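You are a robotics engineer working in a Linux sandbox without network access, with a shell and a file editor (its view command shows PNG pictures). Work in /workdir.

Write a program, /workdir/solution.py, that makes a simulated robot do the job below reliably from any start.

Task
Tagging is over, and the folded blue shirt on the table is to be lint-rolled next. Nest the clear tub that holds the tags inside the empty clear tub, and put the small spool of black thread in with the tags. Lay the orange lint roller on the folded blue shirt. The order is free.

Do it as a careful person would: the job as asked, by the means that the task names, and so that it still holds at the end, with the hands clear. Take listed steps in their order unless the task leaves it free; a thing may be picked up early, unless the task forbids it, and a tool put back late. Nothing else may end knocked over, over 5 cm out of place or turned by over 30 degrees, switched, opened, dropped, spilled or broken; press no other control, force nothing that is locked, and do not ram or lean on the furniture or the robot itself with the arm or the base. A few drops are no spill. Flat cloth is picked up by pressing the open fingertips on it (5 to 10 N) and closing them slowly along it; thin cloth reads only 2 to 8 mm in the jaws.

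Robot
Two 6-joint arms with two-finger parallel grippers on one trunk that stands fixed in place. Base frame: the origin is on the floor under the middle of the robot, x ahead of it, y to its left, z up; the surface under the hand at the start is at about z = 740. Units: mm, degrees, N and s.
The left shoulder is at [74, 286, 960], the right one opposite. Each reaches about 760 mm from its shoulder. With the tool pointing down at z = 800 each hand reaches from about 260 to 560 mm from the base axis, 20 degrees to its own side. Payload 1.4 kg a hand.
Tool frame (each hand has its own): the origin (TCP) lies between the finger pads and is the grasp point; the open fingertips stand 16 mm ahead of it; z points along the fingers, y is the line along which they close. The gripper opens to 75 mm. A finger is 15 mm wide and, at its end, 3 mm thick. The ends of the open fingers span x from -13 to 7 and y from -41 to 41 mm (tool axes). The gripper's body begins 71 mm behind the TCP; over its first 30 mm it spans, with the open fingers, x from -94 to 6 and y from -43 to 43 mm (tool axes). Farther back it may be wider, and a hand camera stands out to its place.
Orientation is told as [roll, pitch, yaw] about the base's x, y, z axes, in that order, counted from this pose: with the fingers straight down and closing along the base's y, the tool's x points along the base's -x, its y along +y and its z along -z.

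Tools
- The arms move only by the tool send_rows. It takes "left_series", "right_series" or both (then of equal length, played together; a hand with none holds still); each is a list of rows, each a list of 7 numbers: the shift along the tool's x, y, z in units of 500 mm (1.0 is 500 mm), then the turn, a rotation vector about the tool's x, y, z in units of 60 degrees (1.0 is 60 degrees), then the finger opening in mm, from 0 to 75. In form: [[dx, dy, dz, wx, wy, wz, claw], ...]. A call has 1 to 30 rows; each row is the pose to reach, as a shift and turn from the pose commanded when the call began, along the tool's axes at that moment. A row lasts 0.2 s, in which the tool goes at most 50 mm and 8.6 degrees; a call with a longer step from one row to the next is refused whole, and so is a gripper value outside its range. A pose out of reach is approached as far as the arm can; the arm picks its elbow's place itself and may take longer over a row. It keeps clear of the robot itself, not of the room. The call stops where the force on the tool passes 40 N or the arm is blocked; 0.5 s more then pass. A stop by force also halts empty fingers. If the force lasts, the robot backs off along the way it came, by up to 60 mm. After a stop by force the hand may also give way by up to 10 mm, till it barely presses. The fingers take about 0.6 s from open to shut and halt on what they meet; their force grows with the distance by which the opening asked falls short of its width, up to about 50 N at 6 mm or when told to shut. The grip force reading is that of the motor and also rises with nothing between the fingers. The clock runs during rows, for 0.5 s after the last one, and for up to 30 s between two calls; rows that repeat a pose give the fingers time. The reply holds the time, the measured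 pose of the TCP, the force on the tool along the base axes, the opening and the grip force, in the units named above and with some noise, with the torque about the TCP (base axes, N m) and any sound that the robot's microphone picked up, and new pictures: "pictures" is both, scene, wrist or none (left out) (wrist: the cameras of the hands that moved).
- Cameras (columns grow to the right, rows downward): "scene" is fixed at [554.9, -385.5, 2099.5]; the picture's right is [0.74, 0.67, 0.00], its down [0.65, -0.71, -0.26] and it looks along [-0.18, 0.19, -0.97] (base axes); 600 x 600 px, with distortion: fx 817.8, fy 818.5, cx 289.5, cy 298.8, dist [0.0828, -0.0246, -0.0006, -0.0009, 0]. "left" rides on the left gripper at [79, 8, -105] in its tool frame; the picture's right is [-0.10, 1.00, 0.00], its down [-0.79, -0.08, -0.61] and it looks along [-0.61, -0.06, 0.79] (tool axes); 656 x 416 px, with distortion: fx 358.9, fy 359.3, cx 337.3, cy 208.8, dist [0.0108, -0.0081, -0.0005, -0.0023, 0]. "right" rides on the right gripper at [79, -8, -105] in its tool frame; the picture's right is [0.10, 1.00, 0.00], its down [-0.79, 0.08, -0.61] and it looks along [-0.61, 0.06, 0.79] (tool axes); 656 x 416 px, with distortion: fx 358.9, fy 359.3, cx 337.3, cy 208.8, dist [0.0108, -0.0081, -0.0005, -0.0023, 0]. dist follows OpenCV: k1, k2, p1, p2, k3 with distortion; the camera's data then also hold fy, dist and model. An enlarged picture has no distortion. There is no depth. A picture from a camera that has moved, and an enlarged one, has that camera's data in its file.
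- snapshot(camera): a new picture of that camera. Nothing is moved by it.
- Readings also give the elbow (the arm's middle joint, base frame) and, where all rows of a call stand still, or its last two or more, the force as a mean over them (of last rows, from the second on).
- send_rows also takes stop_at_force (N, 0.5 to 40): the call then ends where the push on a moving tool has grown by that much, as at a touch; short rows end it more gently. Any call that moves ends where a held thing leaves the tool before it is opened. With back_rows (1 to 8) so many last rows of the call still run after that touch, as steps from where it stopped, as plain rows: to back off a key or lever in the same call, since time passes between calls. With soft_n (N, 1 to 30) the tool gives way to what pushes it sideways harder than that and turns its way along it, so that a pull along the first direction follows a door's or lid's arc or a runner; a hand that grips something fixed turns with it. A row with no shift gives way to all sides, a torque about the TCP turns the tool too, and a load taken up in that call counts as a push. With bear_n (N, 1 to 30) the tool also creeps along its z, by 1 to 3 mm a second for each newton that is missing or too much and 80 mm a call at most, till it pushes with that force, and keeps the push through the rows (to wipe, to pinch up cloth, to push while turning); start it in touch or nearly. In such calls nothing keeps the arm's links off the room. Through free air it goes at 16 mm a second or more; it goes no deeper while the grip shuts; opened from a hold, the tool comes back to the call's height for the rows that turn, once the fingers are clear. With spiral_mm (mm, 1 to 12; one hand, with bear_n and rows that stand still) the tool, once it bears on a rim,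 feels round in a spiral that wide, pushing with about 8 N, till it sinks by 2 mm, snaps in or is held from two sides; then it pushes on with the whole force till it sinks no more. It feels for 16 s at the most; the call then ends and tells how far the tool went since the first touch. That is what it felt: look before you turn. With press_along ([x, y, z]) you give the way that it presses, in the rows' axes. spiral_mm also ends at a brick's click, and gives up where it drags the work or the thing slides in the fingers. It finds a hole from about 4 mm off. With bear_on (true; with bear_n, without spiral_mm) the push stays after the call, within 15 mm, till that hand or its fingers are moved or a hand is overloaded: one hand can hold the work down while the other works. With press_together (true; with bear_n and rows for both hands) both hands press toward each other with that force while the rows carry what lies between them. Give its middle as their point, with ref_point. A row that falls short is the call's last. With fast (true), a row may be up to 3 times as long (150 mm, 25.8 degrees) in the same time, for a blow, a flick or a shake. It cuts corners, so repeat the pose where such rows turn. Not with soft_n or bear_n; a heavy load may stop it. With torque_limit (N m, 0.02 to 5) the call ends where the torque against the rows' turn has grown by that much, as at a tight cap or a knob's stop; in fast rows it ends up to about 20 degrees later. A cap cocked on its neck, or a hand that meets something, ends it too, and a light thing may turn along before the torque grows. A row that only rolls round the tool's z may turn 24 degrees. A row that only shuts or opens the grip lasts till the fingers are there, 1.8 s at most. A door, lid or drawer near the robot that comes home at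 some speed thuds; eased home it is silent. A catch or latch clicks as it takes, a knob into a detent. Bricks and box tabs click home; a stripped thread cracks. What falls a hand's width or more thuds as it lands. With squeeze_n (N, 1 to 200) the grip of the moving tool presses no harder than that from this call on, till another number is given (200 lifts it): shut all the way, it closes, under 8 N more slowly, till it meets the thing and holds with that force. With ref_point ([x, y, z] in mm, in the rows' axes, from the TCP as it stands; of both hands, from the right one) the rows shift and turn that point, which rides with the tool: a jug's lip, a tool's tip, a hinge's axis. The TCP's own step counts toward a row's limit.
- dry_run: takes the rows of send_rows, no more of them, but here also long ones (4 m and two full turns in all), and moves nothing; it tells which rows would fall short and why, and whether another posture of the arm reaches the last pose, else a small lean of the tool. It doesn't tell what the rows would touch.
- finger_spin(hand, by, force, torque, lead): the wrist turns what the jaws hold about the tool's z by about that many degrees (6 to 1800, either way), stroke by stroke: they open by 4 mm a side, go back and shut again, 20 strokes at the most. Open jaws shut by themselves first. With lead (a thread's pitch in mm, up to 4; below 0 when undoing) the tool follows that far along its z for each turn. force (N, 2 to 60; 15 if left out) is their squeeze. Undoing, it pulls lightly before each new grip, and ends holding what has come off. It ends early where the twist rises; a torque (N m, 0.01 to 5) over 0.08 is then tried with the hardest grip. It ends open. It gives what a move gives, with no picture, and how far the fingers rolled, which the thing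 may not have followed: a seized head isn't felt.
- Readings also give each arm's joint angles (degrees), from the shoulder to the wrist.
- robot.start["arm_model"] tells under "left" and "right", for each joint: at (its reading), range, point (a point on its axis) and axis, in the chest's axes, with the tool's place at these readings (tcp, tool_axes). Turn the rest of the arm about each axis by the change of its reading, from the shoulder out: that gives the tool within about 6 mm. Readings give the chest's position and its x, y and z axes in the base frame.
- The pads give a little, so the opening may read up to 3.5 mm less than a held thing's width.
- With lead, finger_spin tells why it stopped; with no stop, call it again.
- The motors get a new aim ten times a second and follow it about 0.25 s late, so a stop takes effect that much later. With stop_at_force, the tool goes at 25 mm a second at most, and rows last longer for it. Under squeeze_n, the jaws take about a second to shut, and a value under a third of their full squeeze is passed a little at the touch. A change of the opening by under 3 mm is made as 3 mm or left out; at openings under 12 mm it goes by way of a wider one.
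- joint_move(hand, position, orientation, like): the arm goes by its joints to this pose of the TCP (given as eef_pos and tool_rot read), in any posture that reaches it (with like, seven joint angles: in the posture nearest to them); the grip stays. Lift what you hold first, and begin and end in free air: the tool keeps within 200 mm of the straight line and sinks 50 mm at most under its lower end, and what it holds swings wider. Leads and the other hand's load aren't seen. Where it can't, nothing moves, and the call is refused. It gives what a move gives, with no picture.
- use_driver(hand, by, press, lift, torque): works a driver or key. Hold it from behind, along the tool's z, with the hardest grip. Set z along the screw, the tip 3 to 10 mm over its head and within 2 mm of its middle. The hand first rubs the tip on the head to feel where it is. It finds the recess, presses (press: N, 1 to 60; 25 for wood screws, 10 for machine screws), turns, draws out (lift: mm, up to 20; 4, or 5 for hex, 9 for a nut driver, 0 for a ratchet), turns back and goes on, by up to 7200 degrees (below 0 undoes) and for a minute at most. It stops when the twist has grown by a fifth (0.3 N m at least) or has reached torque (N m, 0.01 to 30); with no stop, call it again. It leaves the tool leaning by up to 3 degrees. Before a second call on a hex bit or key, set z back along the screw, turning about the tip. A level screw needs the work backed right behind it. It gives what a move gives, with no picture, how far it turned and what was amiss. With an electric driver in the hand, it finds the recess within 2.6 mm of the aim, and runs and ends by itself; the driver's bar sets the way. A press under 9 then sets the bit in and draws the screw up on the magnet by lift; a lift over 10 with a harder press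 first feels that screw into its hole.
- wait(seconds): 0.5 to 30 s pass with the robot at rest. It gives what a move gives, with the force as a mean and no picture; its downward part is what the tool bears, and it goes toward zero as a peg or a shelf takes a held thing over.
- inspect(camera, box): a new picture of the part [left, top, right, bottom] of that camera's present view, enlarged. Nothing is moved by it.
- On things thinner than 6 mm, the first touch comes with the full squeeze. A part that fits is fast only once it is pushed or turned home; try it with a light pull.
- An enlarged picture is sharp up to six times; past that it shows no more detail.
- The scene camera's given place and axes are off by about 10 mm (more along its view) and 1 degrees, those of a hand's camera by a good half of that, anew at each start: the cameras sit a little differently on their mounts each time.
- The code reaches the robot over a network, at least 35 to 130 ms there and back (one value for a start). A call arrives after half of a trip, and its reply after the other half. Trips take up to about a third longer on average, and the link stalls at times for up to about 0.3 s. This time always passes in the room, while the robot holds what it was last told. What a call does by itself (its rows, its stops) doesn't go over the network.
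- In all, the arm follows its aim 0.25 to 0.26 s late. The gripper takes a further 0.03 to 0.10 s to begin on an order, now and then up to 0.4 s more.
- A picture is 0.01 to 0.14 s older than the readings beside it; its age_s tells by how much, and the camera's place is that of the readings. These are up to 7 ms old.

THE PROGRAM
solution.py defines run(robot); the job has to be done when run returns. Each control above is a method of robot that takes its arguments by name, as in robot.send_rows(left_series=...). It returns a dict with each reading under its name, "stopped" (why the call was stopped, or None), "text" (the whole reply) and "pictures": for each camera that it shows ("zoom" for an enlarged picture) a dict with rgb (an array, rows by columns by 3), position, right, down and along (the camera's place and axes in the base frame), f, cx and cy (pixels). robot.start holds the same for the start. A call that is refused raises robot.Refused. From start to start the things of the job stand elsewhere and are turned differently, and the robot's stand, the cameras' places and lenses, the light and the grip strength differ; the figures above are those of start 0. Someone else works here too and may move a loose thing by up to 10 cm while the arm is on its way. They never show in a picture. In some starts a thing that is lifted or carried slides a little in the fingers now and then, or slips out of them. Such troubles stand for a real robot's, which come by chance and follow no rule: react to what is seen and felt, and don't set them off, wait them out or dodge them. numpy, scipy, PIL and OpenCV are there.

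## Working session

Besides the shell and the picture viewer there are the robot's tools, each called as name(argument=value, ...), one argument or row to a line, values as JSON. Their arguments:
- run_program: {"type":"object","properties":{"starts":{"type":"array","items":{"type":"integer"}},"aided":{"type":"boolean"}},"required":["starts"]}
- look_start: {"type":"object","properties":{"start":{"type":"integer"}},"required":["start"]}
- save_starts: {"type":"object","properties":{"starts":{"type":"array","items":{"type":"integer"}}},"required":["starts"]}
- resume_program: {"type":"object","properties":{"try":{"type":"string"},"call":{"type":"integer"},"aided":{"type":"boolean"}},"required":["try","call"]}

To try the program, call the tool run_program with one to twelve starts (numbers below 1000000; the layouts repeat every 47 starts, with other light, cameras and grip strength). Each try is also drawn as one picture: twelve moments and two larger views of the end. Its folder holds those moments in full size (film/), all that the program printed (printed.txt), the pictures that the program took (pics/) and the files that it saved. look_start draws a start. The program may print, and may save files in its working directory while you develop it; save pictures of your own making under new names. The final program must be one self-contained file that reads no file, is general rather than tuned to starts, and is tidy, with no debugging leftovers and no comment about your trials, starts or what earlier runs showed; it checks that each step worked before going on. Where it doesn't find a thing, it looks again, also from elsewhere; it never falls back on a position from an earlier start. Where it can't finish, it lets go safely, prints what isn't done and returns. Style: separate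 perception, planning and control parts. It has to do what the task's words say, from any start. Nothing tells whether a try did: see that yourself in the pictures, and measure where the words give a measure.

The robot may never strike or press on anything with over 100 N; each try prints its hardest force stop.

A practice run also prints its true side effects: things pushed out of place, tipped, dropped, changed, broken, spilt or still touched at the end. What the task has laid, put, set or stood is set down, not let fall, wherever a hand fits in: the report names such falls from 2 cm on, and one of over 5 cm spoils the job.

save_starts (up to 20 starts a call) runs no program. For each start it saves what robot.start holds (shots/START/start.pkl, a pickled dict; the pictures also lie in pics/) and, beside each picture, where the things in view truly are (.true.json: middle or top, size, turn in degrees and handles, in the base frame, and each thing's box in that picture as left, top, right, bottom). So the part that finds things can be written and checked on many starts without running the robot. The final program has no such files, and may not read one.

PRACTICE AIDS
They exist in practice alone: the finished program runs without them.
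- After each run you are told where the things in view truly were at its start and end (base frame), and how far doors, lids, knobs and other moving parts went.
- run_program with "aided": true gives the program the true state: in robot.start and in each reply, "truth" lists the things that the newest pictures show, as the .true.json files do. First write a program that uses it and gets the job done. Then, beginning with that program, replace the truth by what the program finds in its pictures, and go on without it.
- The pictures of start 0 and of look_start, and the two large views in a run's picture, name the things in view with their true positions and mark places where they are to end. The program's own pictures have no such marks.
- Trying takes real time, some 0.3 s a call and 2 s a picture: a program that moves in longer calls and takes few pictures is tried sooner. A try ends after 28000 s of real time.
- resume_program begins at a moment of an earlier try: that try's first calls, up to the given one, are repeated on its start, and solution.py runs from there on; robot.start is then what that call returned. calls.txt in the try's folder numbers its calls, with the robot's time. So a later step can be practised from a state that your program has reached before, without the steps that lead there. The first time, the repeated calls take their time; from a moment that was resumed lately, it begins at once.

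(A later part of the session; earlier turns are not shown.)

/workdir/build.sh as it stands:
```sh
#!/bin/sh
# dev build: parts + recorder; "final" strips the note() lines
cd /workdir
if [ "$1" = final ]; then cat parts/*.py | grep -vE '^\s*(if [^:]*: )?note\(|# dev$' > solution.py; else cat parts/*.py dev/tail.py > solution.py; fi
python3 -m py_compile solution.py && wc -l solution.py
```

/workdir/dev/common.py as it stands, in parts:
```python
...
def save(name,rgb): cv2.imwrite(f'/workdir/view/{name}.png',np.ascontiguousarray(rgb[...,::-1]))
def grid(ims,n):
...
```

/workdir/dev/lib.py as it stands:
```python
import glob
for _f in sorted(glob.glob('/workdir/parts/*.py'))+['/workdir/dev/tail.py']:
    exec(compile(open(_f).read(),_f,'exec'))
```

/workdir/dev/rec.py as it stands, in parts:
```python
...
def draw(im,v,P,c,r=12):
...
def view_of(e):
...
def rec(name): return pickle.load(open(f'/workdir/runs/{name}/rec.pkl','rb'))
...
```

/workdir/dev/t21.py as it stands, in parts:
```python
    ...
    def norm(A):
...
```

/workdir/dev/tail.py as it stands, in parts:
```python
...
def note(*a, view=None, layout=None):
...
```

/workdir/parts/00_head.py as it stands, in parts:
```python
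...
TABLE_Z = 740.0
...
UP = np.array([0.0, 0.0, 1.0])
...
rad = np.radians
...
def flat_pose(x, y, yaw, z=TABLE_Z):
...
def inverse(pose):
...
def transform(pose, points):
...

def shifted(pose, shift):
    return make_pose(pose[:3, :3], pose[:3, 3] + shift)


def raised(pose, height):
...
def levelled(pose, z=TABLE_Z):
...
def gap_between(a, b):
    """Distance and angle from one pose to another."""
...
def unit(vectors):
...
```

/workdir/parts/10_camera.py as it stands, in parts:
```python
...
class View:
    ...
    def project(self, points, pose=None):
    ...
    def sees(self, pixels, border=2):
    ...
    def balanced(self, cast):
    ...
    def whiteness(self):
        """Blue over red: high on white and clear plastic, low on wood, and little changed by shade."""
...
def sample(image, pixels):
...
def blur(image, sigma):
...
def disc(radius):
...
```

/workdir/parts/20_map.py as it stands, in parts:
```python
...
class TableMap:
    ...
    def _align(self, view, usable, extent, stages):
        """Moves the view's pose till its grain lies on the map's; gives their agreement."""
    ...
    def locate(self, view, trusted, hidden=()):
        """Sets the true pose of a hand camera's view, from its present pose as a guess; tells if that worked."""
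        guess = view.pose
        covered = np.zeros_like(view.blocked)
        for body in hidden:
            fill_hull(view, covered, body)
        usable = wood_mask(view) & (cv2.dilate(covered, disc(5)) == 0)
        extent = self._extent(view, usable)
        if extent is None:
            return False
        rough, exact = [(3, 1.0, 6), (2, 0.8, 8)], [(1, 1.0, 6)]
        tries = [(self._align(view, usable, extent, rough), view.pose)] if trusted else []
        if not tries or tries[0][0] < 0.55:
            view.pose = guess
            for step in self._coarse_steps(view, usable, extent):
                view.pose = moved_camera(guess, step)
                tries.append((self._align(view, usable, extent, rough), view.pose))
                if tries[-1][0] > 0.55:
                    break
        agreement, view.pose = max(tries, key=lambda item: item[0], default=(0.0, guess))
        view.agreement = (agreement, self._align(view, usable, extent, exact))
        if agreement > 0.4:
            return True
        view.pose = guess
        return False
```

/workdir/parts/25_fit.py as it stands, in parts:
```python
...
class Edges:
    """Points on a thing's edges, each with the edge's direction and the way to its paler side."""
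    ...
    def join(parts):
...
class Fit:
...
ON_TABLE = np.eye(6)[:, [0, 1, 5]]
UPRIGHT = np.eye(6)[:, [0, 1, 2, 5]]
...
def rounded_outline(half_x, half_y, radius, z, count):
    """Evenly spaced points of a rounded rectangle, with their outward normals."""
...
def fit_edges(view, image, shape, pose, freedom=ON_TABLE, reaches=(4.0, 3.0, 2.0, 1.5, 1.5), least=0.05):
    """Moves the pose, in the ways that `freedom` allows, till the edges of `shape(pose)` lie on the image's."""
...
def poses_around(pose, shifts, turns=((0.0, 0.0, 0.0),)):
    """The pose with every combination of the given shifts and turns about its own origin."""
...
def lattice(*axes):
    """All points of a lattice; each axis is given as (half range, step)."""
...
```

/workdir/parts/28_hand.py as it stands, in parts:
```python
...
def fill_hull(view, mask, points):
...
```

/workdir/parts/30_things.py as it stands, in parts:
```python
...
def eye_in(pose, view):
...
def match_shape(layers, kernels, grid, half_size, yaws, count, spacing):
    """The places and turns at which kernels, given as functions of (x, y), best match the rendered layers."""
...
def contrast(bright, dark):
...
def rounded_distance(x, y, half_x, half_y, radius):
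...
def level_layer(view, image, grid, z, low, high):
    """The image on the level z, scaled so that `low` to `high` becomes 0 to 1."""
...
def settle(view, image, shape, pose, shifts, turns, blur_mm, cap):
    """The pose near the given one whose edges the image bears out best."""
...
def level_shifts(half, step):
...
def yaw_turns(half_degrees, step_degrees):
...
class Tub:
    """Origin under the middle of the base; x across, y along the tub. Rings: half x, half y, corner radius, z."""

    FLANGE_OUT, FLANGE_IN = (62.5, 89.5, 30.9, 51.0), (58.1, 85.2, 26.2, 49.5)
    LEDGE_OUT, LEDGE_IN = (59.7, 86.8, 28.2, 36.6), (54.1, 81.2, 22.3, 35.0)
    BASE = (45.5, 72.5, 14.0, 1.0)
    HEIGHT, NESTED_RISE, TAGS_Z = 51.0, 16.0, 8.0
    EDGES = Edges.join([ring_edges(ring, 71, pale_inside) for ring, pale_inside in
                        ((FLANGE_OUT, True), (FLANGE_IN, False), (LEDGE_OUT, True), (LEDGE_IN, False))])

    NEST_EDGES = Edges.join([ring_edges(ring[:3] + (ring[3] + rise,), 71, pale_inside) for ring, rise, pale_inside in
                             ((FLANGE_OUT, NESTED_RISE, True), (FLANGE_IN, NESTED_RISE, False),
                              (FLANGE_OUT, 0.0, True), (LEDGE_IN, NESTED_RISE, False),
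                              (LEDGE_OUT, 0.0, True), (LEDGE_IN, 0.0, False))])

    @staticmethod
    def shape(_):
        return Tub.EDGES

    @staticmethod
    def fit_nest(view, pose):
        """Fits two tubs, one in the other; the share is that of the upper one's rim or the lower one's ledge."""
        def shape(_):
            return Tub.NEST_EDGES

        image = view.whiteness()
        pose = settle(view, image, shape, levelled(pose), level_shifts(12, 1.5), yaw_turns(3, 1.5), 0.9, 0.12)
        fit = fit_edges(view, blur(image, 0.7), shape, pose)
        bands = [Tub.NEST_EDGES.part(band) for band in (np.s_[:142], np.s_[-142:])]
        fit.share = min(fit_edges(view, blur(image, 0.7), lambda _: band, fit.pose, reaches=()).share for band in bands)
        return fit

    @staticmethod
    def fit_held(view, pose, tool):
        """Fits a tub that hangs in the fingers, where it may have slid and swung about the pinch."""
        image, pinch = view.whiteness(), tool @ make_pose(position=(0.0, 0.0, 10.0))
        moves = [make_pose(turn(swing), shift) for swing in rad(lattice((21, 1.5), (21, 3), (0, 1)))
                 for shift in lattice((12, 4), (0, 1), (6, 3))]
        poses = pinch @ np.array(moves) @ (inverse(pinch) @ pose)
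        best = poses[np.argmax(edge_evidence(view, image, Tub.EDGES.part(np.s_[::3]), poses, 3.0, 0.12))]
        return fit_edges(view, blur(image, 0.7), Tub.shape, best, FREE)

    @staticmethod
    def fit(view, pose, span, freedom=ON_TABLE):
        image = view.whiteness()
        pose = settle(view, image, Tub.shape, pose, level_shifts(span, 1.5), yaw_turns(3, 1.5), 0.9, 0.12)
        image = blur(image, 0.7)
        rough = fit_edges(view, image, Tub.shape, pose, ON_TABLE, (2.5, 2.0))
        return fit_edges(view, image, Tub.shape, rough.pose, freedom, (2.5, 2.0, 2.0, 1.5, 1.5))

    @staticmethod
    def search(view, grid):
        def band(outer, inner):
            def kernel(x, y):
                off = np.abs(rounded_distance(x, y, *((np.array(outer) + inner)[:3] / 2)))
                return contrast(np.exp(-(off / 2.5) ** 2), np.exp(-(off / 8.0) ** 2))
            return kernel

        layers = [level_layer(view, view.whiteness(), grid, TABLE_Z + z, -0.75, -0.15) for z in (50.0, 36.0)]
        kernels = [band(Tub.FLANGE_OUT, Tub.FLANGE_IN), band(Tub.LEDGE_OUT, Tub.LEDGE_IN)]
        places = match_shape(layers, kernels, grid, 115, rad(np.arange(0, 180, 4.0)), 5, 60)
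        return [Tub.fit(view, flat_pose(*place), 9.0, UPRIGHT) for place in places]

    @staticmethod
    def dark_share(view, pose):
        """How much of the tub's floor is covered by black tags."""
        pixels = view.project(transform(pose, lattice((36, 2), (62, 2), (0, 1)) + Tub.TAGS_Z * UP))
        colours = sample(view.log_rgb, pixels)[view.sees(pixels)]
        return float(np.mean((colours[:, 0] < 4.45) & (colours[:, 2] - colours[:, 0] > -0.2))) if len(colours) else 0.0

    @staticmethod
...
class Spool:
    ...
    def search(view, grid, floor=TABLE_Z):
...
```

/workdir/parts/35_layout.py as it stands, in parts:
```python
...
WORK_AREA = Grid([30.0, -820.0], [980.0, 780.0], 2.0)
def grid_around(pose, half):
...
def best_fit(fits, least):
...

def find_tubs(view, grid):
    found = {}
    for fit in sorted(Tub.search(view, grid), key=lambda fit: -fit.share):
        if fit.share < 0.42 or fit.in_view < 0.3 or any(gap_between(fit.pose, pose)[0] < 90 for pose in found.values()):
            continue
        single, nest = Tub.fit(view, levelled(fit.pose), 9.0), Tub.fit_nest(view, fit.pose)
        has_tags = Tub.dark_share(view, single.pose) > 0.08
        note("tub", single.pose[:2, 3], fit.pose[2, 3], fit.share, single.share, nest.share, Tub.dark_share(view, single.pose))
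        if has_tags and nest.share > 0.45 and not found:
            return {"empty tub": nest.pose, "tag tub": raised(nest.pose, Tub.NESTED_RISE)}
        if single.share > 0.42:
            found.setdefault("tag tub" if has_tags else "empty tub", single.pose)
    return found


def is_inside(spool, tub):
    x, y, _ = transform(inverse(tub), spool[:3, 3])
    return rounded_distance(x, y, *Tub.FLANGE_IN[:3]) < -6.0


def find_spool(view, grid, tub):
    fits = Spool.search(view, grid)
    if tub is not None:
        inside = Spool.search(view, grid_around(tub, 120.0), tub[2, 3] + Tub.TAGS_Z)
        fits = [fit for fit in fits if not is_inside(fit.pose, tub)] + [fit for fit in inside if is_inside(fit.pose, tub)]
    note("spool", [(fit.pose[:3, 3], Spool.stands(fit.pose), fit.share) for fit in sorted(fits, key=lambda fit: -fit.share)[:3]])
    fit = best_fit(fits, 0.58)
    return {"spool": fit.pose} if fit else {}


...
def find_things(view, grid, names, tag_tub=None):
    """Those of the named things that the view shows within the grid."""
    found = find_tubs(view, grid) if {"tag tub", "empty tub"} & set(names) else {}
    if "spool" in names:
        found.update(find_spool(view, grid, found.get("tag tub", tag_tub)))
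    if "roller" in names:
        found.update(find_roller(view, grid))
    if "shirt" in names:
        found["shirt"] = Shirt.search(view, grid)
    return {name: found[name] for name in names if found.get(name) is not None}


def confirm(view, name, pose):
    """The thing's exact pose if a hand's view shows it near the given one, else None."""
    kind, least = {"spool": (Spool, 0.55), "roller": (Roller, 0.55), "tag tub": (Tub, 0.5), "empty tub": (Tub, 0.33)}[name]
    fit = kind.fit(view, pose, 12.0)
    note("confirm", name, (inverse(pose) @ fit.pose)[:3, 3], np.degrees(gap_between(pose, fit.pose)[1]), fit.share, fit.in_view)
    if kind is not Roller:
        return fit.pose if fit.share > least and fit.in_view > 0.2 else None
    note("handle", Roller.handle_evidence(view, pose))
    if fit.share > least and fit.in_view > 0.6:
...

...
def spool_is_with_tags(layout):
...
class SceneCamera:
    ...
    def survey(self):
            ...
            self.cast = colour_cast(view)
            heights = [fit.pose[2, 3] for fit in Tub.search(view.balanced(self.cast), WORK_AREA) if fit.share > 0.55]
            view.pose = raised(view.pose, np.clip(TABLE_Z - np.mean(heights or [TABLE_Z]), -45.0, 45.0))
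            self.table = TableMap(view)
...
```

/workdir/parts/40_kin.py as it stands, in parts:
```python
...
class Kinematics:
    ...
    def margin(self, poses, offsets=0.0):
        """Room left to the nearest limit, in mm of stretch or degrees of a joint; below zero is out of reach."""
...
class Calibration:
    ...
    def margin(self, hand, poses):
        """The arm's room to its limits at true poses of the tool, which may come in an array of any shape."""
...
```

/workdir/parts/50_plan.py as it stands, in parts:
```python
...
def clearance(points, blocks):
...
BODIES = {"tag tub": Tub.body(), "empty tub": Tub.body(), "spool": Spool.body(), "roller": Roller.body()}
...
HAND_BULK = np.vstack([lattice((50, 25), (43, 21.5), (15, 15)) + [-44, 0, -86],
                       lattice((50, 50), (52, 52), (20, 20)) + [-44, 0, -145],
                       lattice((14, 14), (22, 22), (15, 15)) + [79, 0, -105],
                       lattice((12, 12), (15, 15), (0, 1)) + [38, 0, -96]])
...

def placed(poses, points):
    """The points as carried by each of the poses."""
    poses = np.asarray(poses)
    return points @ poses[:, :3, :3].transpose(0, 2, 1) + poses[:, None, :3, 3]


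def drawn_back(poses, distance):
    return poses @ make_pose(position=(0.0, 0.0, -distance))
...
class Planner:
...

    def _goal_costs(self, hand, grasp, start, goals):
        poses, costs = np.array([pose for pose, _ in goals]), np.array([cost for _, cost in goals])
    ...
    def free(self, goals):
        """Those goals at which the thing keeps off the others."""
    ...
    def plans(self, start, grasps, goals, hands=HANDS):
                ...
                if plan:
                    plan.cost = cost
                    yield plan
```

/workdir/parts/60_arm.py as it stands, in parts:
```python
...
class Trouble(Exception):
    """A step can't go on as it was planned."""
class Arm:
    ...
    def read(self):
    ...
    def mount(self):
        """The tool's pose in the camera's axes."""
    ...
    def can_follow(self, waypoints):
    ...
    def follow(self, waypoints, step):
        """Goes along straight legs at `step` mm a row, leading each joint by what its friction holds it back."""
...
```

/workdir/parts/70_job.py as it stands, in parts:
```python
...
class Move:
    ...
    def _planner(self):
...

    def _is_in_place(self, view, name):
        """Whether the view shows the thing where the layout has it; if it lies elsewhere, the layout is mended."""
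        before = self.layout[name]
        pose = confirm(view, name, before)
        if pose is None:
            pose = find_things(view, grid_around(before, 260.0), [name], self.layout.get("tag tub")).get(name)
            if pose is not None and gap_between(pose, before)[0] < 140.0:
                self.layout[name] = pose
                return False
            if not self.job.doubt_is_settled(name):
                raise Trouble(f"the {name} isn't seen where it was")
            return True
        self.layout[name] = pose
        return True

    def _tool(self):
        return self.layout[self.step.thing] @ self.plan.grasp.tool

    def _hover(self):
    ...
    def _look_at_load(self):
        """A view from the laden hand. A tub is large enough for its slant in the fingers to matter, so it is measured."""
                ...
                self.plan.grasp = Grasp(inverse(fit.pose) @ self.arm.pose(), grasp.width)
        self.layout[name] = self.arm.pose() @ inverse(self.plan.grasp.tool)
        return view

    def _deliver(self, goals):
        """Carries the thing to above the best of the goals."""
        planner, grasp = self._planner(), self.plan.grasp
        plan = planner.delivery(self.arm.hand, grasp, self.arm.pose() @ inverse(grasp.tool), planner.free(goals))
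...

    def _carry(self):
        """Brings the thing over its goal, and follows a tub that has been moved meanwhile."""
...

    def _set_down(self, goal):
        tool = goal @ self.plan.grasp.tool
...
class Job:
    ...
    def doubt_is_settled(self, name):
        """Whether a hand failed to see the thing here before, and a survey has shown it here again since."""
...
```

```bash
cd /workdir
python3 - <<'E'
import re
p='/workdir/parts/30_things.py'; s=open(p).read()
a=s.index("    NEST_EDGES = Edges.join"); b=s.index("    @staticmethod\n    def fit_held")
s=s[:a].rstrip()+'''

    @staticmethod
    def shape(_):
        return Tub.EDGES

    @staticmethod
    def sight(eye, points):
        """For rays from the eye through the points: the layers of plastic on each, and whether it may meet the tags."""
        def inside(ring, z):
            at = eye + (points - eye) * ((z - eye[2]) / (points[..., 2:] - eye[2]))
            return 0.5 - 0.5 * np.tanh(rounded_distance(at[..., 0], at[..., 1], *ring[:3]) / 1.1)

        rings = (Tub.FLANGE_OUT, Tub.FLANGE_IN, Tub.LEDGE_OUT, Tub.LEDGE_IN, Tub.BASE)
        flange, mouth, ledge, throat, base = (inside(ring, ring[3]) for ring in rings)
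        layers = flange - mouth + ledge - throat + 0.3 * np.maximum.reduce([mouth, throat, base])
        return layers, np.maximum(base, inside(Tub.BASE, 24.0)) > 0.15

    @staticmethod
    def rim_agreement(view, image, poses, rises):
        """How well the picture across the rim is that of tubs stacked at these rises over each of the near poses."""
        rim, outward = rounded_outline(*Tub.FLANGE_OUT, 48)
        points = rim[:, None] + np.arange(-22.0, 16.1, 1.2)[:, None] * outward[:, None]
        eye = eye_in(poses[len(poses) // 2], view)
        layers, tags = zip(*(Tub.sight(eye - rise * UP, points - rise * UP) for rise in rises))
        pixels = view.project(placed(poses, points.reshape(-1, 3))).reshape(len(poses), *points.shape[:2], 2)
        usable = view.sees(pixels) & ~np.any(tags, axis=0)
        count = usable.sum(axis=-1, keepdims=True)
        seen, expected = (usable * (values - np.sum(values * usable, axis=-1, keepdims=True) / np.maximum(count, 1))
                          for values in (sample(image, pixels), 1 - 0.5 ** sum(layers)))
        power = np.sum(expected ** 2, axis=-1)
        rows = (count[..., 0] > 12) & (power > 0.3)
        agreement = np.sum(seen * expected, axis=-1) / np.sqrt((np.sum(seen ** 2, axis=-1) + 0.02) * (power + 1e-6))
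        return np.sum(agreement * rows, axis=1) / np.maximum(rows.sum(axis=1), 10), rows.mean(axis=1)

    @staticmethod
    def match(view, pose, span, rises=(0.0,)):
        """The level pose near the given one at which a stack of tubs best explains the picture."""
        image = blur(view.whiteness(), 0.7)
        for shifts, turns in ((level_shifts(span, 2.0), yaw_turns(2, 2)), (level_shifts(2.0, 1.0), yaw_turns(3, 1)),
                              (level_shifts(1.0, 0.5), yaw_turns(0.5, 0.5))):
            poses = poses_around(pose, shifts, turns)
            agreement, in_view = Tub.rim_agreement(view, image, poses, rises)
            best = np.argmax(agreement)
            pose = poses[best]
        return Fit(pose, agreement[best], in_view[best])

'''+s[b:]
open(p,'w').write(s)
p='/workdir/parts/50_plan.py'; s=open(p).read()
blk='''def placed(poses, points):
    """The points as carried by each of the poses."""
    poses = np.asarray(poses)
    return points @ poses[:, :3, :3].transpose(0, 2, 1) + poses[:, None, :3, 3]


'''
s=s.replace(blk,''); open(p,'w').write(s)
p='/workdir/parts/00_head.py'; s=open(p).read()
s=s.replace("def shifted(pose",blk+"def shifted(pose"); open(p,'w').write(s)
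E
cat > dev/t22.py <<'E'
from rec import *
for name in ('008_start0','008_start7'):
    st,calls,LOG=rec(name); L=None
    for e in LOG:
        if e['n']>181: break
        v=view_of(e)
        if e['kind']=='layout': L=e['layout']; G=WORK_AREA
        else: G=grid_around(shifted(v.pose,180*unit(v.pose[:3,2]*[1,1,0])),300)
        out=[]; t=time.time()
        for f in sorted(Tub.search(v,G),key=lambda f:-f.share)[:3]:
            a=Tub.match(v,levelled(f.pose),8); b=Tub.match(v,levelled(f.pose),8,(0,16))
            out.append('%s sh %.2f S %.2f N %.2f v %.2f'%(a.pose[:2,3],f.share,a.share,b.share,a.in_view))
        print(name[-1],e['n'],e['kind'][:4],' | '.join(out),'%.1f'%(time.time()-t))
E
cd dev && python3 t22.py
```

```text
0 11 look [ 382.5 -118. ] sh 0.71 S 0.97 N 0.87 v 0.83 | [427.  156.8] sh 0.65 S 0.98 N 0.87 v 0.56 | [ 441.6 -121.2] sh 0.41 S 0.68 N 0.63 v 0.60 1.1
0 11 look [ 382.1 -119.6] sh 0.67 S 0.97 N 0.82 v 0.65 | [ 451.2 -118.9] sh 0.33 S 0.55 N 0.45 v 0.38 | [ 320.3 -121.2] sh 0.31 S 0.67 N 0.61 v 0.48 0.9
0 11 layo [ 382.8 -116.5] sh 0.87 S 0.97 N 0.90 v 1.00 | [426.4 157.8] sh 0.70 S 0.96 N 0.83 v 0.77 | [ 333.4 -116.1] sh 0.32 S 0.44 N 0.43 v 1.00 1.8
0 14 look [ 383.6 -117.5] sh 0.75 S 0.97 N 0.89 v 0.21 | [ 374.5 -463.7] sh 0.15 S 0.40 N 0.41 v 0.69 | [ 507.9 -484.7] sh 0.00 S 0.35 N 0.36 v 0.46 0.8
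0 16 look [ 429.3 -481. ] sh 0.22 S 0.78 N 0.76 v 0.33 | [ 369.4 -464.4] sh 0.20 S 0.52 N 0.59 v 0.60 | [ 417.4 -428.1] sh 0.07 S 0.24 N 0.21 v 0.54 0.9
0 22 look [ 374.7 -144.2] sh 0.50 S 0.55 N 0.54 v 0.12 | [ 429.8 -116.9] sh 0.36 S 0.36 N 0.54 v 0.17 | [ 332.5 -496.3] sh 0.17 S 0.34 N 0.37 v 0.35 0.8
0 24 look [ 383.8 -116.7] sh 0.84 S 0.93 N 0.74 v 0.54 | [ 383.3 -117.1] sh 0.81 S 0.93 N 0.74 v 0.54 | [ 469.2 -118.5] sh 0.43 S 0.64 N 0.53 v 0.33 0.8
0 39 layo [ 382.8 -116.5] sh 0.86 S 0.97 N 0.90 v 1.00 | [426.4 157.7] sh 0.69 S 0.96 N 0.83 v 0.77 | [ 334.2 -116.9] sh 0.32 S 0.43 N 0.41 v 1.00 1.7
0 42 look [ 383.3 -116.9] sh 0.84 S 0.98 N 0.86 v 0.62 | [423.  156.2] sh 0.65 S 0.96 N 0.95 v 0.21 | [ 325.  -115.1] sh 0.50 S 0.68 N 0.63 v 0.48 1.0
0 44 look [ 383.3 -117.1] sh 0.79 S 0.98 N 0.89 v 0.58 | [ 328.2 -113. ] sh 0.47 S 0.67 N 0.60 v 0.50 | [ 429.8 -118.1] sh 0.30 S 0.53 N 0.51 v 0.73 0.9
0 52 look [ 379.2 -146.4] sh 0.25 S 0.36 N 0.26 v 0.44 | [ 326.4 -122.4] sh 0.23 S 0.58 N 0.54 v 0.48 | [ 442.6 -124. ] sh 0.16 S 0.56 N 0.57 v 0.50 0.9
0 54 look [455.7 151.3] sh 0.19 S 0.36 N 0.29 v 0.67 | [347.  103.2] sh 0.19 S 0.77 N 0.77 v 0.29 | [710.  104.6] sh 0.13 S 0.27 N 0.20 v 0.52 0.9
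0 71 layo [ 382.2 -113.2] sh 0.87 S 0.96 N 0.90 v 1.00 | [426.4 157.7] sh 0.71 S 0.96 N 0.83 v 0.77 | [ 334.3 -112. ] sh 0.32 S 0.43 N 0.43 v 1.00 1.8
0 74 look [ 383.1 -113.4] sh 0.84 S 0.98 N 0.87 v 0.60 | [456.5 173.5] sh 0.62 S 0.74 N 0.75 v 0.17 | [424.6 157.6] sh 0.61 S 0.99 N 0.97 v 0.21 0.9
0 76 look [ 383.  -113.5] sh 0.80 S 0.98 N 0.90 v 0.60 | [ 342.1 -110.6] sh 0.45 S 0.65 N 0.60 v 0.52 | [ 429.1 -114.5] sh 0.32 S 0.55 N 0.53 v 0.73 0.9
0 82 look [ 414.6 -123.4] sh 0.24 S 0.35 N 0.42 v 0.48 | [ 456.3 -181.7] sh 0.18 S 0.10 N 0.13 v 0.50 | [ 364.2 -149.5] sh 0.17 S 0.35 N 0.27 v 0.38 0.9
0 84 look [441.2 135. ] sh 0.20 S 0.26 N 0.34 v 0.65 | [344.8 106.9] sh 0.18 S 0.67 N 0.74 v 0.31 | [424.9 208.7] sh 0.13 S 0.16 N 0.15 v 0.67 0.9
0 111 look [ 561.  -198.2] sh 0.27 S 0.33 N 0.40 v 0.40 | [ 414.9 -446. ] sh 0.19 S 0.39 N 0.32 v 0.52 | [ 354.9 -454.5] sh 0.15 S 0.33 N 0.29 v 0.50 0.9
0 113 look [ 578.6 -165.1] sh 0.27 S 0.07 N 0.11 v 0.69 | [ 441.5 -444.6] sh 0.17 S 0.70 N 0.76 v 0.27 | [ 623.9 -193.8] sh 0.12 S 0.25 N 0.33 v 0.69 0.8
0 115 look [183.1 -82.2] sh 0.00 S 0.12 N 0.10 v 0.71 | [ 241.1 -123.7] sh 0.00 S 0.07 N 0.03 v 0.75 | [168.9 114.9] sh 0.00 S 0.32 N 0.35 v 0.31 0.8
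0 117 look [427.1 155.6] sh 0.53 S 0.88 N 0.97 v 0.35 | [195.8 240.4] sh 0.33 S 0.86 N 0.95 v 0.29 | [198.5  55.9] sh 0.33 S 0.62 N 0.70 v 0.35 0.8
0 119 look [ 383.  -559.1] sh 0.20 S 0.51 N 0.50 v 0.62 | [ 368.4 -470.2] sh 0.19 S 0.43 N 0.45 v 0.96 | [ 401.8 -598.3] sh 0.07 S 0.14 N 0.12 v 0.62 0.8
0 121 look [ 462.9 -523.4] sh 0.12 S 0.38 N 0.34 v 0.71 | [ 505.7 -479.2] sh 0.09 S 0.30 N 0.33 v 0.75 | [ 464.4 -579. ] sh 0.08 S 0.23 N 0.25 v 0.94 0.8
0 124 look [427.1 156.6] sh 0.47 S 0.81 N 0.95 v 0.71 | [477.2 148. ] sh 0.27 S 0.52 N 0.51 v 0.48 | [460.2 188.2] sh 0.23 S 0.63 N 0.54 v 0.52 0.9
0 125 layo [428.3 157.2] sh 0.49 S 0.84 N 0.92 v 0.77 | [ 399.7 -570.1] sh 0.15 S 0.57 N 0.62 v 0.94 | [ 208.3 -564.7] sh 0.13 S 0.31 N 0.31 v 0.92 1.7
0 128 look [438.2 162.4] sh 0.56 S 0.77 N 0.80 v 0.60 | [386.1 133.1] sh 0.40 S 0.60 N 0.65 v 0.48 | [481.5 182.8] sh 0.21 S 0.30 N 0.36 v 0.75 0.9
0 130 look [423.9 155.9] sh 0.50 S 0.77 N 0.74 v 0.58 | [450.8 169.5] sh 0.37 S 0.61 N 0.67 v 0.65 | [333.3 101.9] sh 0.22 S 0.72 N 0.66 v 0.21 0.9
0 136 look [436.4 128. ] sh 0.21 S 0.38 N 0.29 v 0.42 | [403.5 177.9] sh 0.18 S 0.26 N 0.28 v 0.56 | [511.9 138.8] sh 0.13 S 0.05 N 0.14 v 0.56 0.8
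0 138 look [501.1  65.4] sh 0.22 S 0.55 N 0.50 v 0.48 | [432.7 111. ] sh 0.20 S 0.12 N 0.10 v 0.65 | [551.6 127.4] sh 0.13 S 0.25 N 0.27 v 0.58 0.9
0 154 layo [430.2 152.2] sh 0.49 S 0.85 N 0.96 v 0.77 | [196.  371.3] sh 0.19 S 0.40 N 0.39 v 0.83 | [ 400.4 -569.9] sh 0.13 S 0.57 N 0.62 v 0.94 1.6
0 157 look [372.2  13.9] sh 0.19 S -0.08 N 0.08 v 0.12 | [543.6  89.9] sh 0.07 S -0.17 N -0.05 v 0.40 | [359.5  78.4] sh 0.00 S 0.07 N 0.03 v 0.12 0.8
0 159 look [ 680.  -117.9] sh 0.13 S 0.34 N 0.35 v 0.56 | [ 532.  -127.4] sh 0.12 S 0.15 N 0.15 v 0.58 | [293.4 -49.1] sh 0.00 S 0.21 N 0.22 v 0.17 0.8
0 165 look [ 544.5 -152.9] sh 0.17 S 0.21 N 0.26 v 0.38 | [ 590.6 -149.5] sh 0.14 S 0.14 N 0.17 v 0.54 | [796.2 159.6] sh 0.09 S -0.04 N 0.06 v 0.40 0.8
0 181 layo [430.2 152.1] sh 0.49 S 0.85 N 0.96 v 0.77 | [ 360.6 -502.4] sh 0.15 S 0.41 N 0.43 v 1.00 | [ 399.2 -569.4] sh 0.15 S 0.38 N 0.40 v 0.96 1.7
7 11 look [419.1  91.8] sh 0.68 S 0.97 N 0.84 v 0.65 | [ 433.6 -121.3] sh 0.62 S 0.98 N 0.87 v 0.58 | [ 304.5 -117.5] sh 0.12 S 0.37 N 0.37 v 0.73 0.9
7 11 look [ 433.6 -122.1] sh 0.68 S 0.97 N 0.84 v 0.60 | [ 363.3 -102. ] sh 0.22 S 0.37 N 0.34 v 0.62 | [335.2 -45.7] sh 0.20 S 0.35 N 0.37 v 0.38 0.8
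7 11 layo [419.1  91.5] sh 0.86 S 0.98 N 0.92 v 1.00 | [ 433.6 -122.3] sh 0.81 S 0.98 N 0.96 v 1.00 | [ 377.3 -103.3] sh 0.26 S 0.28 N 0.30 v 1.00 1.7
7 14 look [ 333.5 -444. ] sh 0.21 S 0.22 N 0.17 v 0.69 | [ 313.  -289.3] sh 0.13 S 0.11 N 0.16 v 0.69 | [ 399.2 -468.7] sh 0.12 S 0.47 N 0.51 v 0.60 0.9
7 16 look [ 306.9 -280.7] sh 0.17 S 0.11 N 0.19 v 0.42 | [ 396.  -470.6] sh 0.15 S 0.54 N 0.51 v 0.23 | [ 331.7 -411.4] sh 0.15 S 0.01 N 0.06 v 0.81 0.8
7 24 look [ 308.7 -274.8] sh 0.19 S 0.15 N 0.14 v 0.38 | [ 326.  -339.9] sh 0.17 S 0.12 N 0.15 v 0.65 | [ 350.3 -422.5] sh 0.13 S 0.11 N 0.10 v 0.56 0.8
7 26 look [ 433.5 -122.3] sh 1.00 S 0.96 N 0.81 v 0.54 | [417.8  89. ] sh 0.60 S 0.78 N 0.73 v 0.17 | [ 386.1 -107.3] sh 0.57 S 0.74 N 0.59 v 0.44 0.8
7 43 layo [419.1  91.5] sh 0.85 S 0.98 N 0.92 v 1.00 | [ 433.6 -122.3] sh 0.80 S 0.98 N 0.96 v 1.00 | [ 377.6 -103.5] sh 0.27 S 0.28 N 0.29 v 1.00 1.5
7 46 look [ 433.7 -122.7] sh 0.88 S 0.97 N 0.85 v 0.62 | [ 389.5 -108.2] sh 0.48 S 0.70 N 0.66 v 0.54 | [ 497.3 -142.8] sh 0.26 S 0.38 N 0.36 v 0.83 0.7
7 48 look [ 433.2 -122.8] sh 0.69 S 0.95 N 0.86 v 0.62 | [ 387.4 -108.6] sh 0.42 S 0.70 N 0.66 v 0.50 | [ 498.4 -144.7] sh 0.27 S 0.42 N 0.40 v 0.44 0.7
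7 56 look [ 392.3 -100.9] sh 0.32 S 0.42 N 0.47 v 0.46 | [ 439.  -115.2] sh 0.31 S 0.51 N 0.70 v 0.50 | [430.6 -51.1] sh 0.12 S 0.44 N 0.30 v 0.38 0.8
7 58 look [437.1 123.8] sh 0.26 S 0.51 N 0.51 v 0.62 | [ 240.5 -150.8] sh 0.23 S 0.87 N 0.94 v 0.27 | [240.4   0.4] sh 0.18 S 0.71 N 0.78 v 0.35 0.7
7 76 layo [419.2  91.5] sh 0.87 S 0.98 N 0.92 v 1.00 | [ 426.7 -121.7] sh 0.80 S 0.98 N 0.96 v 1.00 | [ 376.6 -105.8] sh 0.25 S 0.31 N 0.32 v 1.00 1.5
7 79 look [ 427.1 -121.7] sh 0.86 S 0.97 N 0.85 v 0.65 | [418.9  89.7] sh 0.75 S 0.87 N 0.65 v 0.19 | [ 371.3 -106.4] sh 0.47 S 0.68 N 0.64 v 0.50 0.8
7 81 look [ 426.7 -121.7] sh 0.69 S 0.95 N 0.87 v 0.62 | [ 380.7 -108.2] sh 0.40 S 0.70 N 0.66 v 0.52 | [ 491.6 -141.7] sh 0.24 S 0.45 N 0.43 v 0.62 0.7
7 87 look [518.1 -69.7] sh 0.25 S 0.06 N 0.08 v 0.42 | [418.9 -79.3] sh 0.18 S 0.46 N 0.39 v 0.44 | [543.1  22.8] sh 0.18 S 0.09 N 0.13 v 0.25 0.7
7 89 look [419.5  92.4] sh 0.56 S 0.82 N 0.71 v 0.52 | [482.5 136.1] sh 0.15 S 0.43 N 0.49 v 0.50 | [ 235.3 -142.4] sh 0.15 S 0.83 N 0.82 v 0.27 0.7
7 117 look [ 447.3 -463.7] sh 0.15 S 0.53 N 0.42 v 0.38 | [ 337.9 -191.3] sh 0.09 S 0.10 N 0.09 v 0.88 | [ 309.1 -127. ] sh 0.00 S 0.25 N 0.27 v 0.69 0.7
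7 119 look [433.3  66.7] sh 0.29 S 0.50 N 0.48 v 0.15 | [ 500.2 -470.3] sh 0.19 S 0.74 N 0.76 v 0.23 | [502.9 -11.6] sh 0.10 S 0.21 N 0.20 v 0.58 0.8
7 121 look [421.6  93.1] sh 0.53 S 0.85 N 0.96 v 0.25 | [179.2 -29. ] sh 0.00 S 0.17 N 0.19 v 0.73 | [243.2 -90. ] sh 0.00 S 0.14 N 0.11 v 0.73 0.7
7 123 look [418.1  90.8] sh 0.62 S 0.85 N 0.97 v 0.50 | [230.1 275.7] sh 0.15 S 0.42 N 0.52 v 0.42 | [230.4 134.8] sh 0.08 S 0.52 N 0.60 v 0.50 0.7
7 124 layo [418.3  92.7] sh 0.47 S 0.92 N 0.98 v 1.00 | [ 678.8 -720.6] sh 0.20 S 0.44 N 0.47 v 1.00 | [396.5 133.1] sh 0.18 S 0.36 N 0.35 v 1.00 1.5
7 127 look [418.3  91.9] sh 0.61 S 0.83 N 0.95 v 0.58 | [297.2  22.2] sh 0.10 S 0.19 N 0.19 v 0.56 | [ 271.2 -260.2] sh 0.00 S 0.04 N 0.04 v 0.10 0.7
7 129 look [418.   91.6] sh 0.68 S 0.85 N 0.96 v 0.58 | [453.1  33.1] sh 0.25 S 0.42 N 0.48 v 0.77 | [338.4  50.9] sh 0.06 S 0.16 N 0.19 v 0.65 0.7
7 136 look [241.    4.4] sh 0.21 S 0.65 N 0.73 v 0.38 | [442.6  95.9] sh 0.21 S 0.43 N 0.40 v 0.42 | [527.5  41.7] sh 0.16 S 0.14 N 0.05 v 0.46 0.7
7 138 look [468.   87.8] sh 0.20 S 0.54 N 0.46 v 0.58 | [238.7   8.3] sh 0.19 S 0.69 N 0.76 v 0.35 | [ 237.5 -111.4] sh 0.15 S 0.65 N 0.78 v 0.29 0.7
7 165 look [ 445.  -460.2] sh 0.14 S 0.53 N 0.43 v 0.38 | [ 327.3 -190.1] sh 0.10 S 0.13 N 0.08 v 0.81 | [ 348.5 -270.1] sh 0.10 S 0.11 N 0.10 v 0.79 0.7
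7 167 look [ 499.1 -472. ] sh 0.16 S 0.74 N 0.76 v 0.21 | [417.7  57. ] sh 0.16 S 0.59 N 0.54 v 0.15 | [502.3 -13.1] sh 0.09 S 0.17 N 0.23 v 0.58 0.7
7 169 look [418.4  92.1] sh 0.56 S 0.86 N 0.97 v 0.27 | [178.6 -30.2] sh 0.00 S 0.17 N 0.19 v 0.77 | [242.1 -90.7] sh 0.00 S 0.14 N 0.12 v 0.73 0.7
7 171 look [416.5  91.8] sh 0.52 S 0.82 N 0.97 v 0.48 | [233. 274.] sh 0.10 S 0.47 N 0.51 v 0.25 | [233.5 150.3] sh 0.07 S 0.50 N 0.56 v 0.65 0.7
7 172 layo [417.3  92.6] sh 0.47 S 0.92 N 0.98 v 1.00 | [397.4 133.7] sh 0.21 S 0.37 N 0.37 v 1.00 | [ 678.6 -720.4] sh 0.19 S 0.44 N 0.47 v 1.00 1.5
7 175 look [897.   91.6] sh 0.18 S 0.11 N 0.12 v 0.48 | [906.4   7.1] sh 0.18 S 0.06 N 0.03 v 0.60 | [ 905.9 -216.1] sh 0.12 S 0.11 N 0.07 v 0.69 0.7
7 177 look [889.8   9.9] sh 0.12 S 0.18 N 0.16 v 0.83 | [889.6  75.3] sh 0.11 S 0.13 N 0.06 v 0.67 | [ 914.4 -232.8] sh 0.07 S 0.04 N 0.04 v 0.79 0.8
```

```bash
cd /workdir && cat > dev/t23.py <<'E'
from rec import *
ims=[]
for name,ns in (('008_start0',(128,130)),('008_start7',(127,129))):
    st,calls,LOG=rec(name)
    for e in LOG:
        if e['kind']=='layout': L=e['layout']
        if e['kind']=='look' and e['n'] in ns:
            v=view_of(e); f=Tub.match(v,levelled(L['tag tub']),8,(0,16)); print(e['n'],f.share,f.in_view,f.pose[:3,3])
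            im=v.rgb.copy()
            for r,c in ((0,(0,255,0)),(16,(0,0,255))):
                for ring in (Tub.FLANGE_OUT,Tub.LEDGE_IN): draw(im,v,transform(raised(f.pose,r),rounded_outline(*ring,70)[0]),c)
            ims.append(im)
save('a',grid(ims,2))
E
cd dev && python3 t23.py
```

```text
128 0.9162388682337023 0.5833333333333334 [426.1 157.1 740. ]
130 0.9284789204609369 0.6041666666666666 [426.6 157.1 740. ]
127 0.9522261890902749 0.5833333333333334 [419.3  91.1 740. ]
129 0.9594646888137089 0.5833333333333334 [418.8  91.1 740. ]
```

View /workdir/view/a.png

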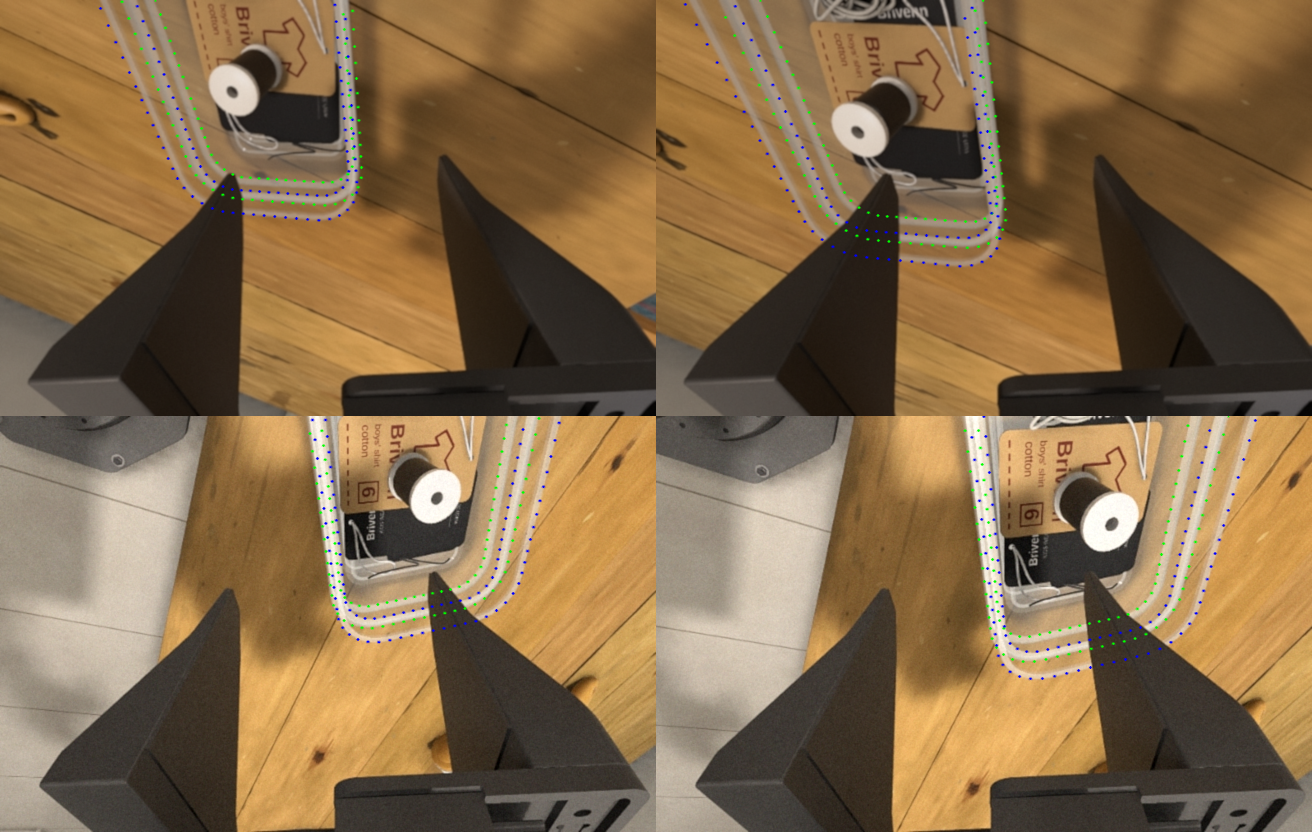

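```bash
cd /workdir && python3 - <<'E'
p='/workdir/parts/30_things.py'; s=open(p).read()
a=s.index("    @staticmethod\n    def fit(view, pose, span, freedom=ON_TABLE):"); b=s.index("    @staticmethod\n    def dark_share")
s=s[:a]+'''    @staticmethod
    def fit(view, pose, span):
        """Fits a tub that stands on the table or, if the pose is that high, in the other tub."""
        return Tub.match(view, pose, span, (0.0, -Tub.NESTED_RISE) if pose[2, 3] > TABLE_Z + 8.0 else (0.0,))

    @staticmethod
    def fit_height(view, pose):
        """Fits a single tub whose height is left free."""
        image = view.whiteness()
        pose = settle(view, image, Tub.shape, pose, level_shifts(9, 1.5), yaw_turns(3, 1.5), 0.9, 0.12)
        image = blur(image, 0.7)
        rough = fit_edges(view, image, Tub.shape, pose, ON_TABLE, (2.5, 2.0))
        return fit_edges(view, image, Tub.shape, rough.pose, UPRIGHT, (2.5, 2.0, 2.0, 1.5, 1.5))

    @staticmethod
    def places(view, grid):
        """The likeliest poses of tubs on the table."""
        def band(outer, inner):
            def kernel(x, y):
                off = np.abs(rounded_distance(x, y, *((np.array(outer) + inner)[:3] / 2)))
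                return contrast(np.exp(-(off / 2.5) ** 2), np.exp(-(off / 8.0) ** 2))
            return kernel

        layers = [level_layer(view, view.whiteness(), grid, TABLE_Z + z, -0.75, -0.15) for z in (50.0, 36.0)]
        kernels = [band(Tub.FLANGE_OUT, Tub.FLANGE_IN), band(Tub.LEDGE_OUT, Tub.LEDGE_IN)]
        return [flat_pose(*place) for place in match_shape(layers, kernels, grid, 115, rad(np.arange(0, 180, 4.0)), 5, 60)]

'''+s[b:]
open(p,'w').write(s)

p='/workdir/parts/35_layout.py'; s=open(p).read()
a=s.index("def find_tubs"); b=s.index("def is_inside")
s=s[:a]+'''def find_tubs(view, grid):
    found, fits = {}, []
    for pose in Tub.places(view, grid):
        single = Tub.fit(view, pose, 12.0)
        if Tub.dark_share(view, single.pose) < 0.08:
            fits.append((single, {"empty tub": single.pose}))
        else:
            nest = Tub.match(view, pose, 16.0, (0.0, Tub.NESTED_RISE))
            fits += [(single, {"tag tub": single.pose}),
                     (nest, {"empty tub": nest.pose, "tag tub": raised(nest.pose, Tub.NESTED_RISE)})]
    note("tubs", [(list(tubs), fit.pose[:2, 3], fit.share, fit.in_view) for fit, tubs in fits if fit.share > 0.7])
    for fit, tubs in sorted(fits, key=lambda item: -item[0].share):
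        apart = all(gap_between(fit.pose, pose)[0] > 110.0 for pose in found.values())
        if fit.share > 0.86 and fit.in_view > 0.4 and apart and not set(tubs) & set(found):
            found.update(tubs)
    return found


'''+s[b:]
s=s.replace("fit = best_fit(fits, 0.58)","fit = best_fit(fits, 0.68)")
s=s.replace('''    """Those of the named things that the view shows within the grid."""
''','''    """Those of the named things that the view shows within the grid; tubs are always sought as a pair."""
''')
s=s.replace('''    return {name: found[name] for name in names if found.get(name) is not None}''','''    return {name: pose for name, pose in found.items() if pose is not None}''')
s=s.replace('''    kind, least = {"spool": (Spool, 0.55), "roller": (Roller, 0.55), "tag tub": (Tub, 0.5), "empty tub": (Tub, 0.33)}[name]''','''    kind, least = {"spool": (Spool, 0.55), "roller": (Roller, 0.55)}.get(name, (Tub, 0.84))''')
s=s.replace('''            heights = [fit.pose[2, 3] for fit in Tub.search(view.balanced(self.cast), WORK_AREA) if fit.share > 0.55]
''','''            tubs = [Tub.fit_height(view, pose) for pose in Tub.places(view.balanced(self.cast), WORK_AREA)]
            heights = [fit.pose[2, 3] for fit in tubs if fit.share > 0.55]
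''')
open(p,'w').write(s)

p='/workdir/parts/50_plan.py'; s=open(p).read()
s=s.replace('''    def _goal_costs(self''','''    def lookout(self, hand, grasp, tool, view, camera, points):
        """The pose beside the tool's from which its camera sees most of the points past the load and the fingers."""
        def merit(shift):
            seen = view.sees(view.project(points, shifted(camera, shift)))
            return seen.mean() - np.linalg.norm(shift) / 700.0

        load = np.vstack([HAND_BULK, transform(inverse(grasp.tool), BODIES[self.name])])
        for shift in sorted(lattice((120, 30), (120, 30), (0, 1)), key=merit, reverse=True):
            way = np.linspace(tool, shifted(tool, shift), 5)
            if (self.calibration.margin(hand, way).min() > self.LEAST_MARGIN
                    and clearance(placed(way, load), self.others + self.platform) > 14.0):
                return way[-1]
        return tool

    def _goal_costs(self''')
s=s.replace("                    plan.cost = cost\n","                    plan.cost = cost  # dev\n")
open(p,'w').write(s)

p='/workdir/parts/70_job.py'; s=open(p).read()
s=s.replace('''        self.layout[name] = self.arm.pose() @ inverse(self.plan.grasp.tool)
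        return view
''','''        self.layout[name] = self.arm.pose() @ inverse(self.plan.grasp.tool)
        load = np.zeros_like(view.blocked)
        fill_hull(view, load, transform(self.layout[name], BODIES[name]))
        view.blocked |= cv2.dilate(load, disc(5))
        return view
''')
a=s.index("    def _carry(self):"); b=s.index("    def _set_down")
s=s[:a]+'''    def _look_past_load(self, view):
        """Steps aside till the camera, which gave this view of the load, has the target tub in sight; looks again."""
        tool, rim = self.plan.path[-1], transform(self.layout[self.step.target], Tub.EDGES.points)
        camera = tool @ inverse(self.arm.mount())
        lookout = self._planner().lookout(self.arm.hand, self.plan.grasp, tool, view, camera, rim)
        note("lookout", lookout[:3, 3] - tool[:3, 3])
        if gap_between(lookout, tool)[0] > 1.0 and self.arm.can_follow([lookout]):
            self.arm.follow([lookout], 26.0)
        return self._look_at_load()

    def _carry(self):
        """Brings the thing over its goal, and follows a tub that has been moved meanwhile."""
        view = self._look_at_load()
        if self.relay or self.step.target == "shirt":
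            return self._deliver([(self.plan.goal, 0.0)] if self.relay else self.step.goals(self.layout))
        for _ in range(3):
            self._deliver(self.step.goals(self.layout))
            goal_in_target = inverse(self.layout[self.step.target]) @ self.plan.goal
            if self._is_in_place(self._look_past_load(view), self.step.target):
                return self._deliver([(self.layout[self.step.target] @ goal_in_target, 0.0)] +
                                     [(pose, cost + 5.0) for pose, cost in self.step.goals(self.layout)])
        raise Trouble(f"the {self.step.target} doesn't stay in place")

'''+s[b:]
open(p,'w').write(s)
p='/workdir/parts/20_map.py'; s=open(p).read()
s=s.replace('''        view.agreement = (agreement, self._align(view, usable, extent, exact))
''','''        self._align(view, usable, extent, exact)
        view.agreement = agreement  # dev
''')
open(p,'w').write(s)
E
cat dev/t18.py; ./build.sh
```

```text
import sys,time; sys.path.insert(0,'/workdir/dev')
from common import *
from lib import *
class Fake:
    Refused=KeyError
    def __init__(s,D): s.start=D['start']; s.t=itertools.cycle([e['pic'] for e in D['log'] if e['kind']=='tile'])
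    def inspect(s,**k): return {'pictures':{'zoom':next(s.t)}}
for s in (0,3,7,9,12):
    D=pickle.load(open(f'/workdir/dev/d{s}.pkl','rb')); r=Fake(D); j=Job(r); t=time.time(); L=j.scene.survey(); print(s,list(L),time.time()-t)
    for a in j.arms.values(): a.locate(View(r.start['pictures'][a.hand]),r.start,j.scene.table,[])
    print([(inverse(j.calibration.base())@L[n])[:2,3].round() for n in ('tag tub','spool')],D['T']['tag tub']['centre'],D['T']['thread spool']['centre'])
2036 solution.py
```

```bash
cd /workdir && python3 - <<'E'
p='/workdir/parts/70_job.py'; s=open(p).read()
a=s.index("    def _is_in_place"); b=s.index("    def _tool(self)")
s=s[:a]+'''    def _is_in_place(self, view, name):
        """Whether the view shows the thing where the layout has it; if it lies elsewhere, the layout is mended."""
        before = self.layout[name]
        pose = confirm(view, name, before)
        if pose is not None:
            self.layout[name] = pose
            return True
        found = find_things(view, grid_around(before, 260.0), [name], self.layout.get("tag tub"))
        if name in found and gap_between(found[name], before)[0] < 140.0:
            if name == "tag tub" and "spool" in self.layout and spool_is_with_tags(self.layout):
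                found.update(find_spool(view, grid_around(found[name], 120.0), found[name]))
            self.layout.update(found)
            return False
        if not self.job.doubt_is_settled(name):
            raise Trouble(f"the {name} isn't seen where it was")
        return True

'''+s[b:]
open(p,'w').write(s)
E
./build.sh; python3 dev/t18.py | cut -c1-250
```

```text
2038 solution.py
@0 tubs (((empty tub) [426.5 157.5] 0.96 0.77) ((tag tub) [382.5 -116.5] 0.96 1.00) ((empty tub tag tub) [383.0 -117.5] 0.90 1.00))
@0 spool (([334.0 -378.2 761.3] True 0.90) ([336.5 -124.7 769.3] True 0.57) ([419.6 -152.3 762.0] False 0.47))
@0 roller ([596.2 -229.6] 0.94 0.29)
0 ['tag tub', 'empty tub', 'spool', 'roller', 'shirt'] 11.549702882766724
@0 look left 0.78 [13.0 -29.9 -0.2] 3.4 1
@0 look right 0.79 [-1.1 -2.6 1.0] 1.12 1
[array([370., -81.]), array([ 318., -342.])] [369.0, -82.0, 765.0] [317.0, -341.0, 761.0]
@0 tubs (((empty tub) [173.0 469.5] 0.81 1.00) ((tag tub) [357.5 191.0] 0.76 1.00) ((empty tub tag tub) [357.5 192.0] 0.74 1.00))
@0 spool (([461.5 65.2 761.3] True 0.98) ([585.9 -53.1 754.0] False 0.31) ([707.6 -38.5 754.0] False 0.31))
@0 roller ([542.2 391.8] 0.99 0.28)
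3 ['spool', 'roller', 'shirt'] 8.61051344871521
@0 look left 0.73 [-1.1 -6.0 4.4] 1.57 1
@0 look right 0.00 [0.0 0.0 0.0] 0.00 1Traceback (most recent call last):
  File "/workdir/dev/t18.py", line 11, in <module>
    print([(inverse(j.calibration.base())@L[n])[:2,3].round() for n in ('tag tub','spool')],D['T']['tag tub']['centre'],D['T']['thread spool']['centre'])
                                          ~^^^
KeyError: 'tag tub'
```

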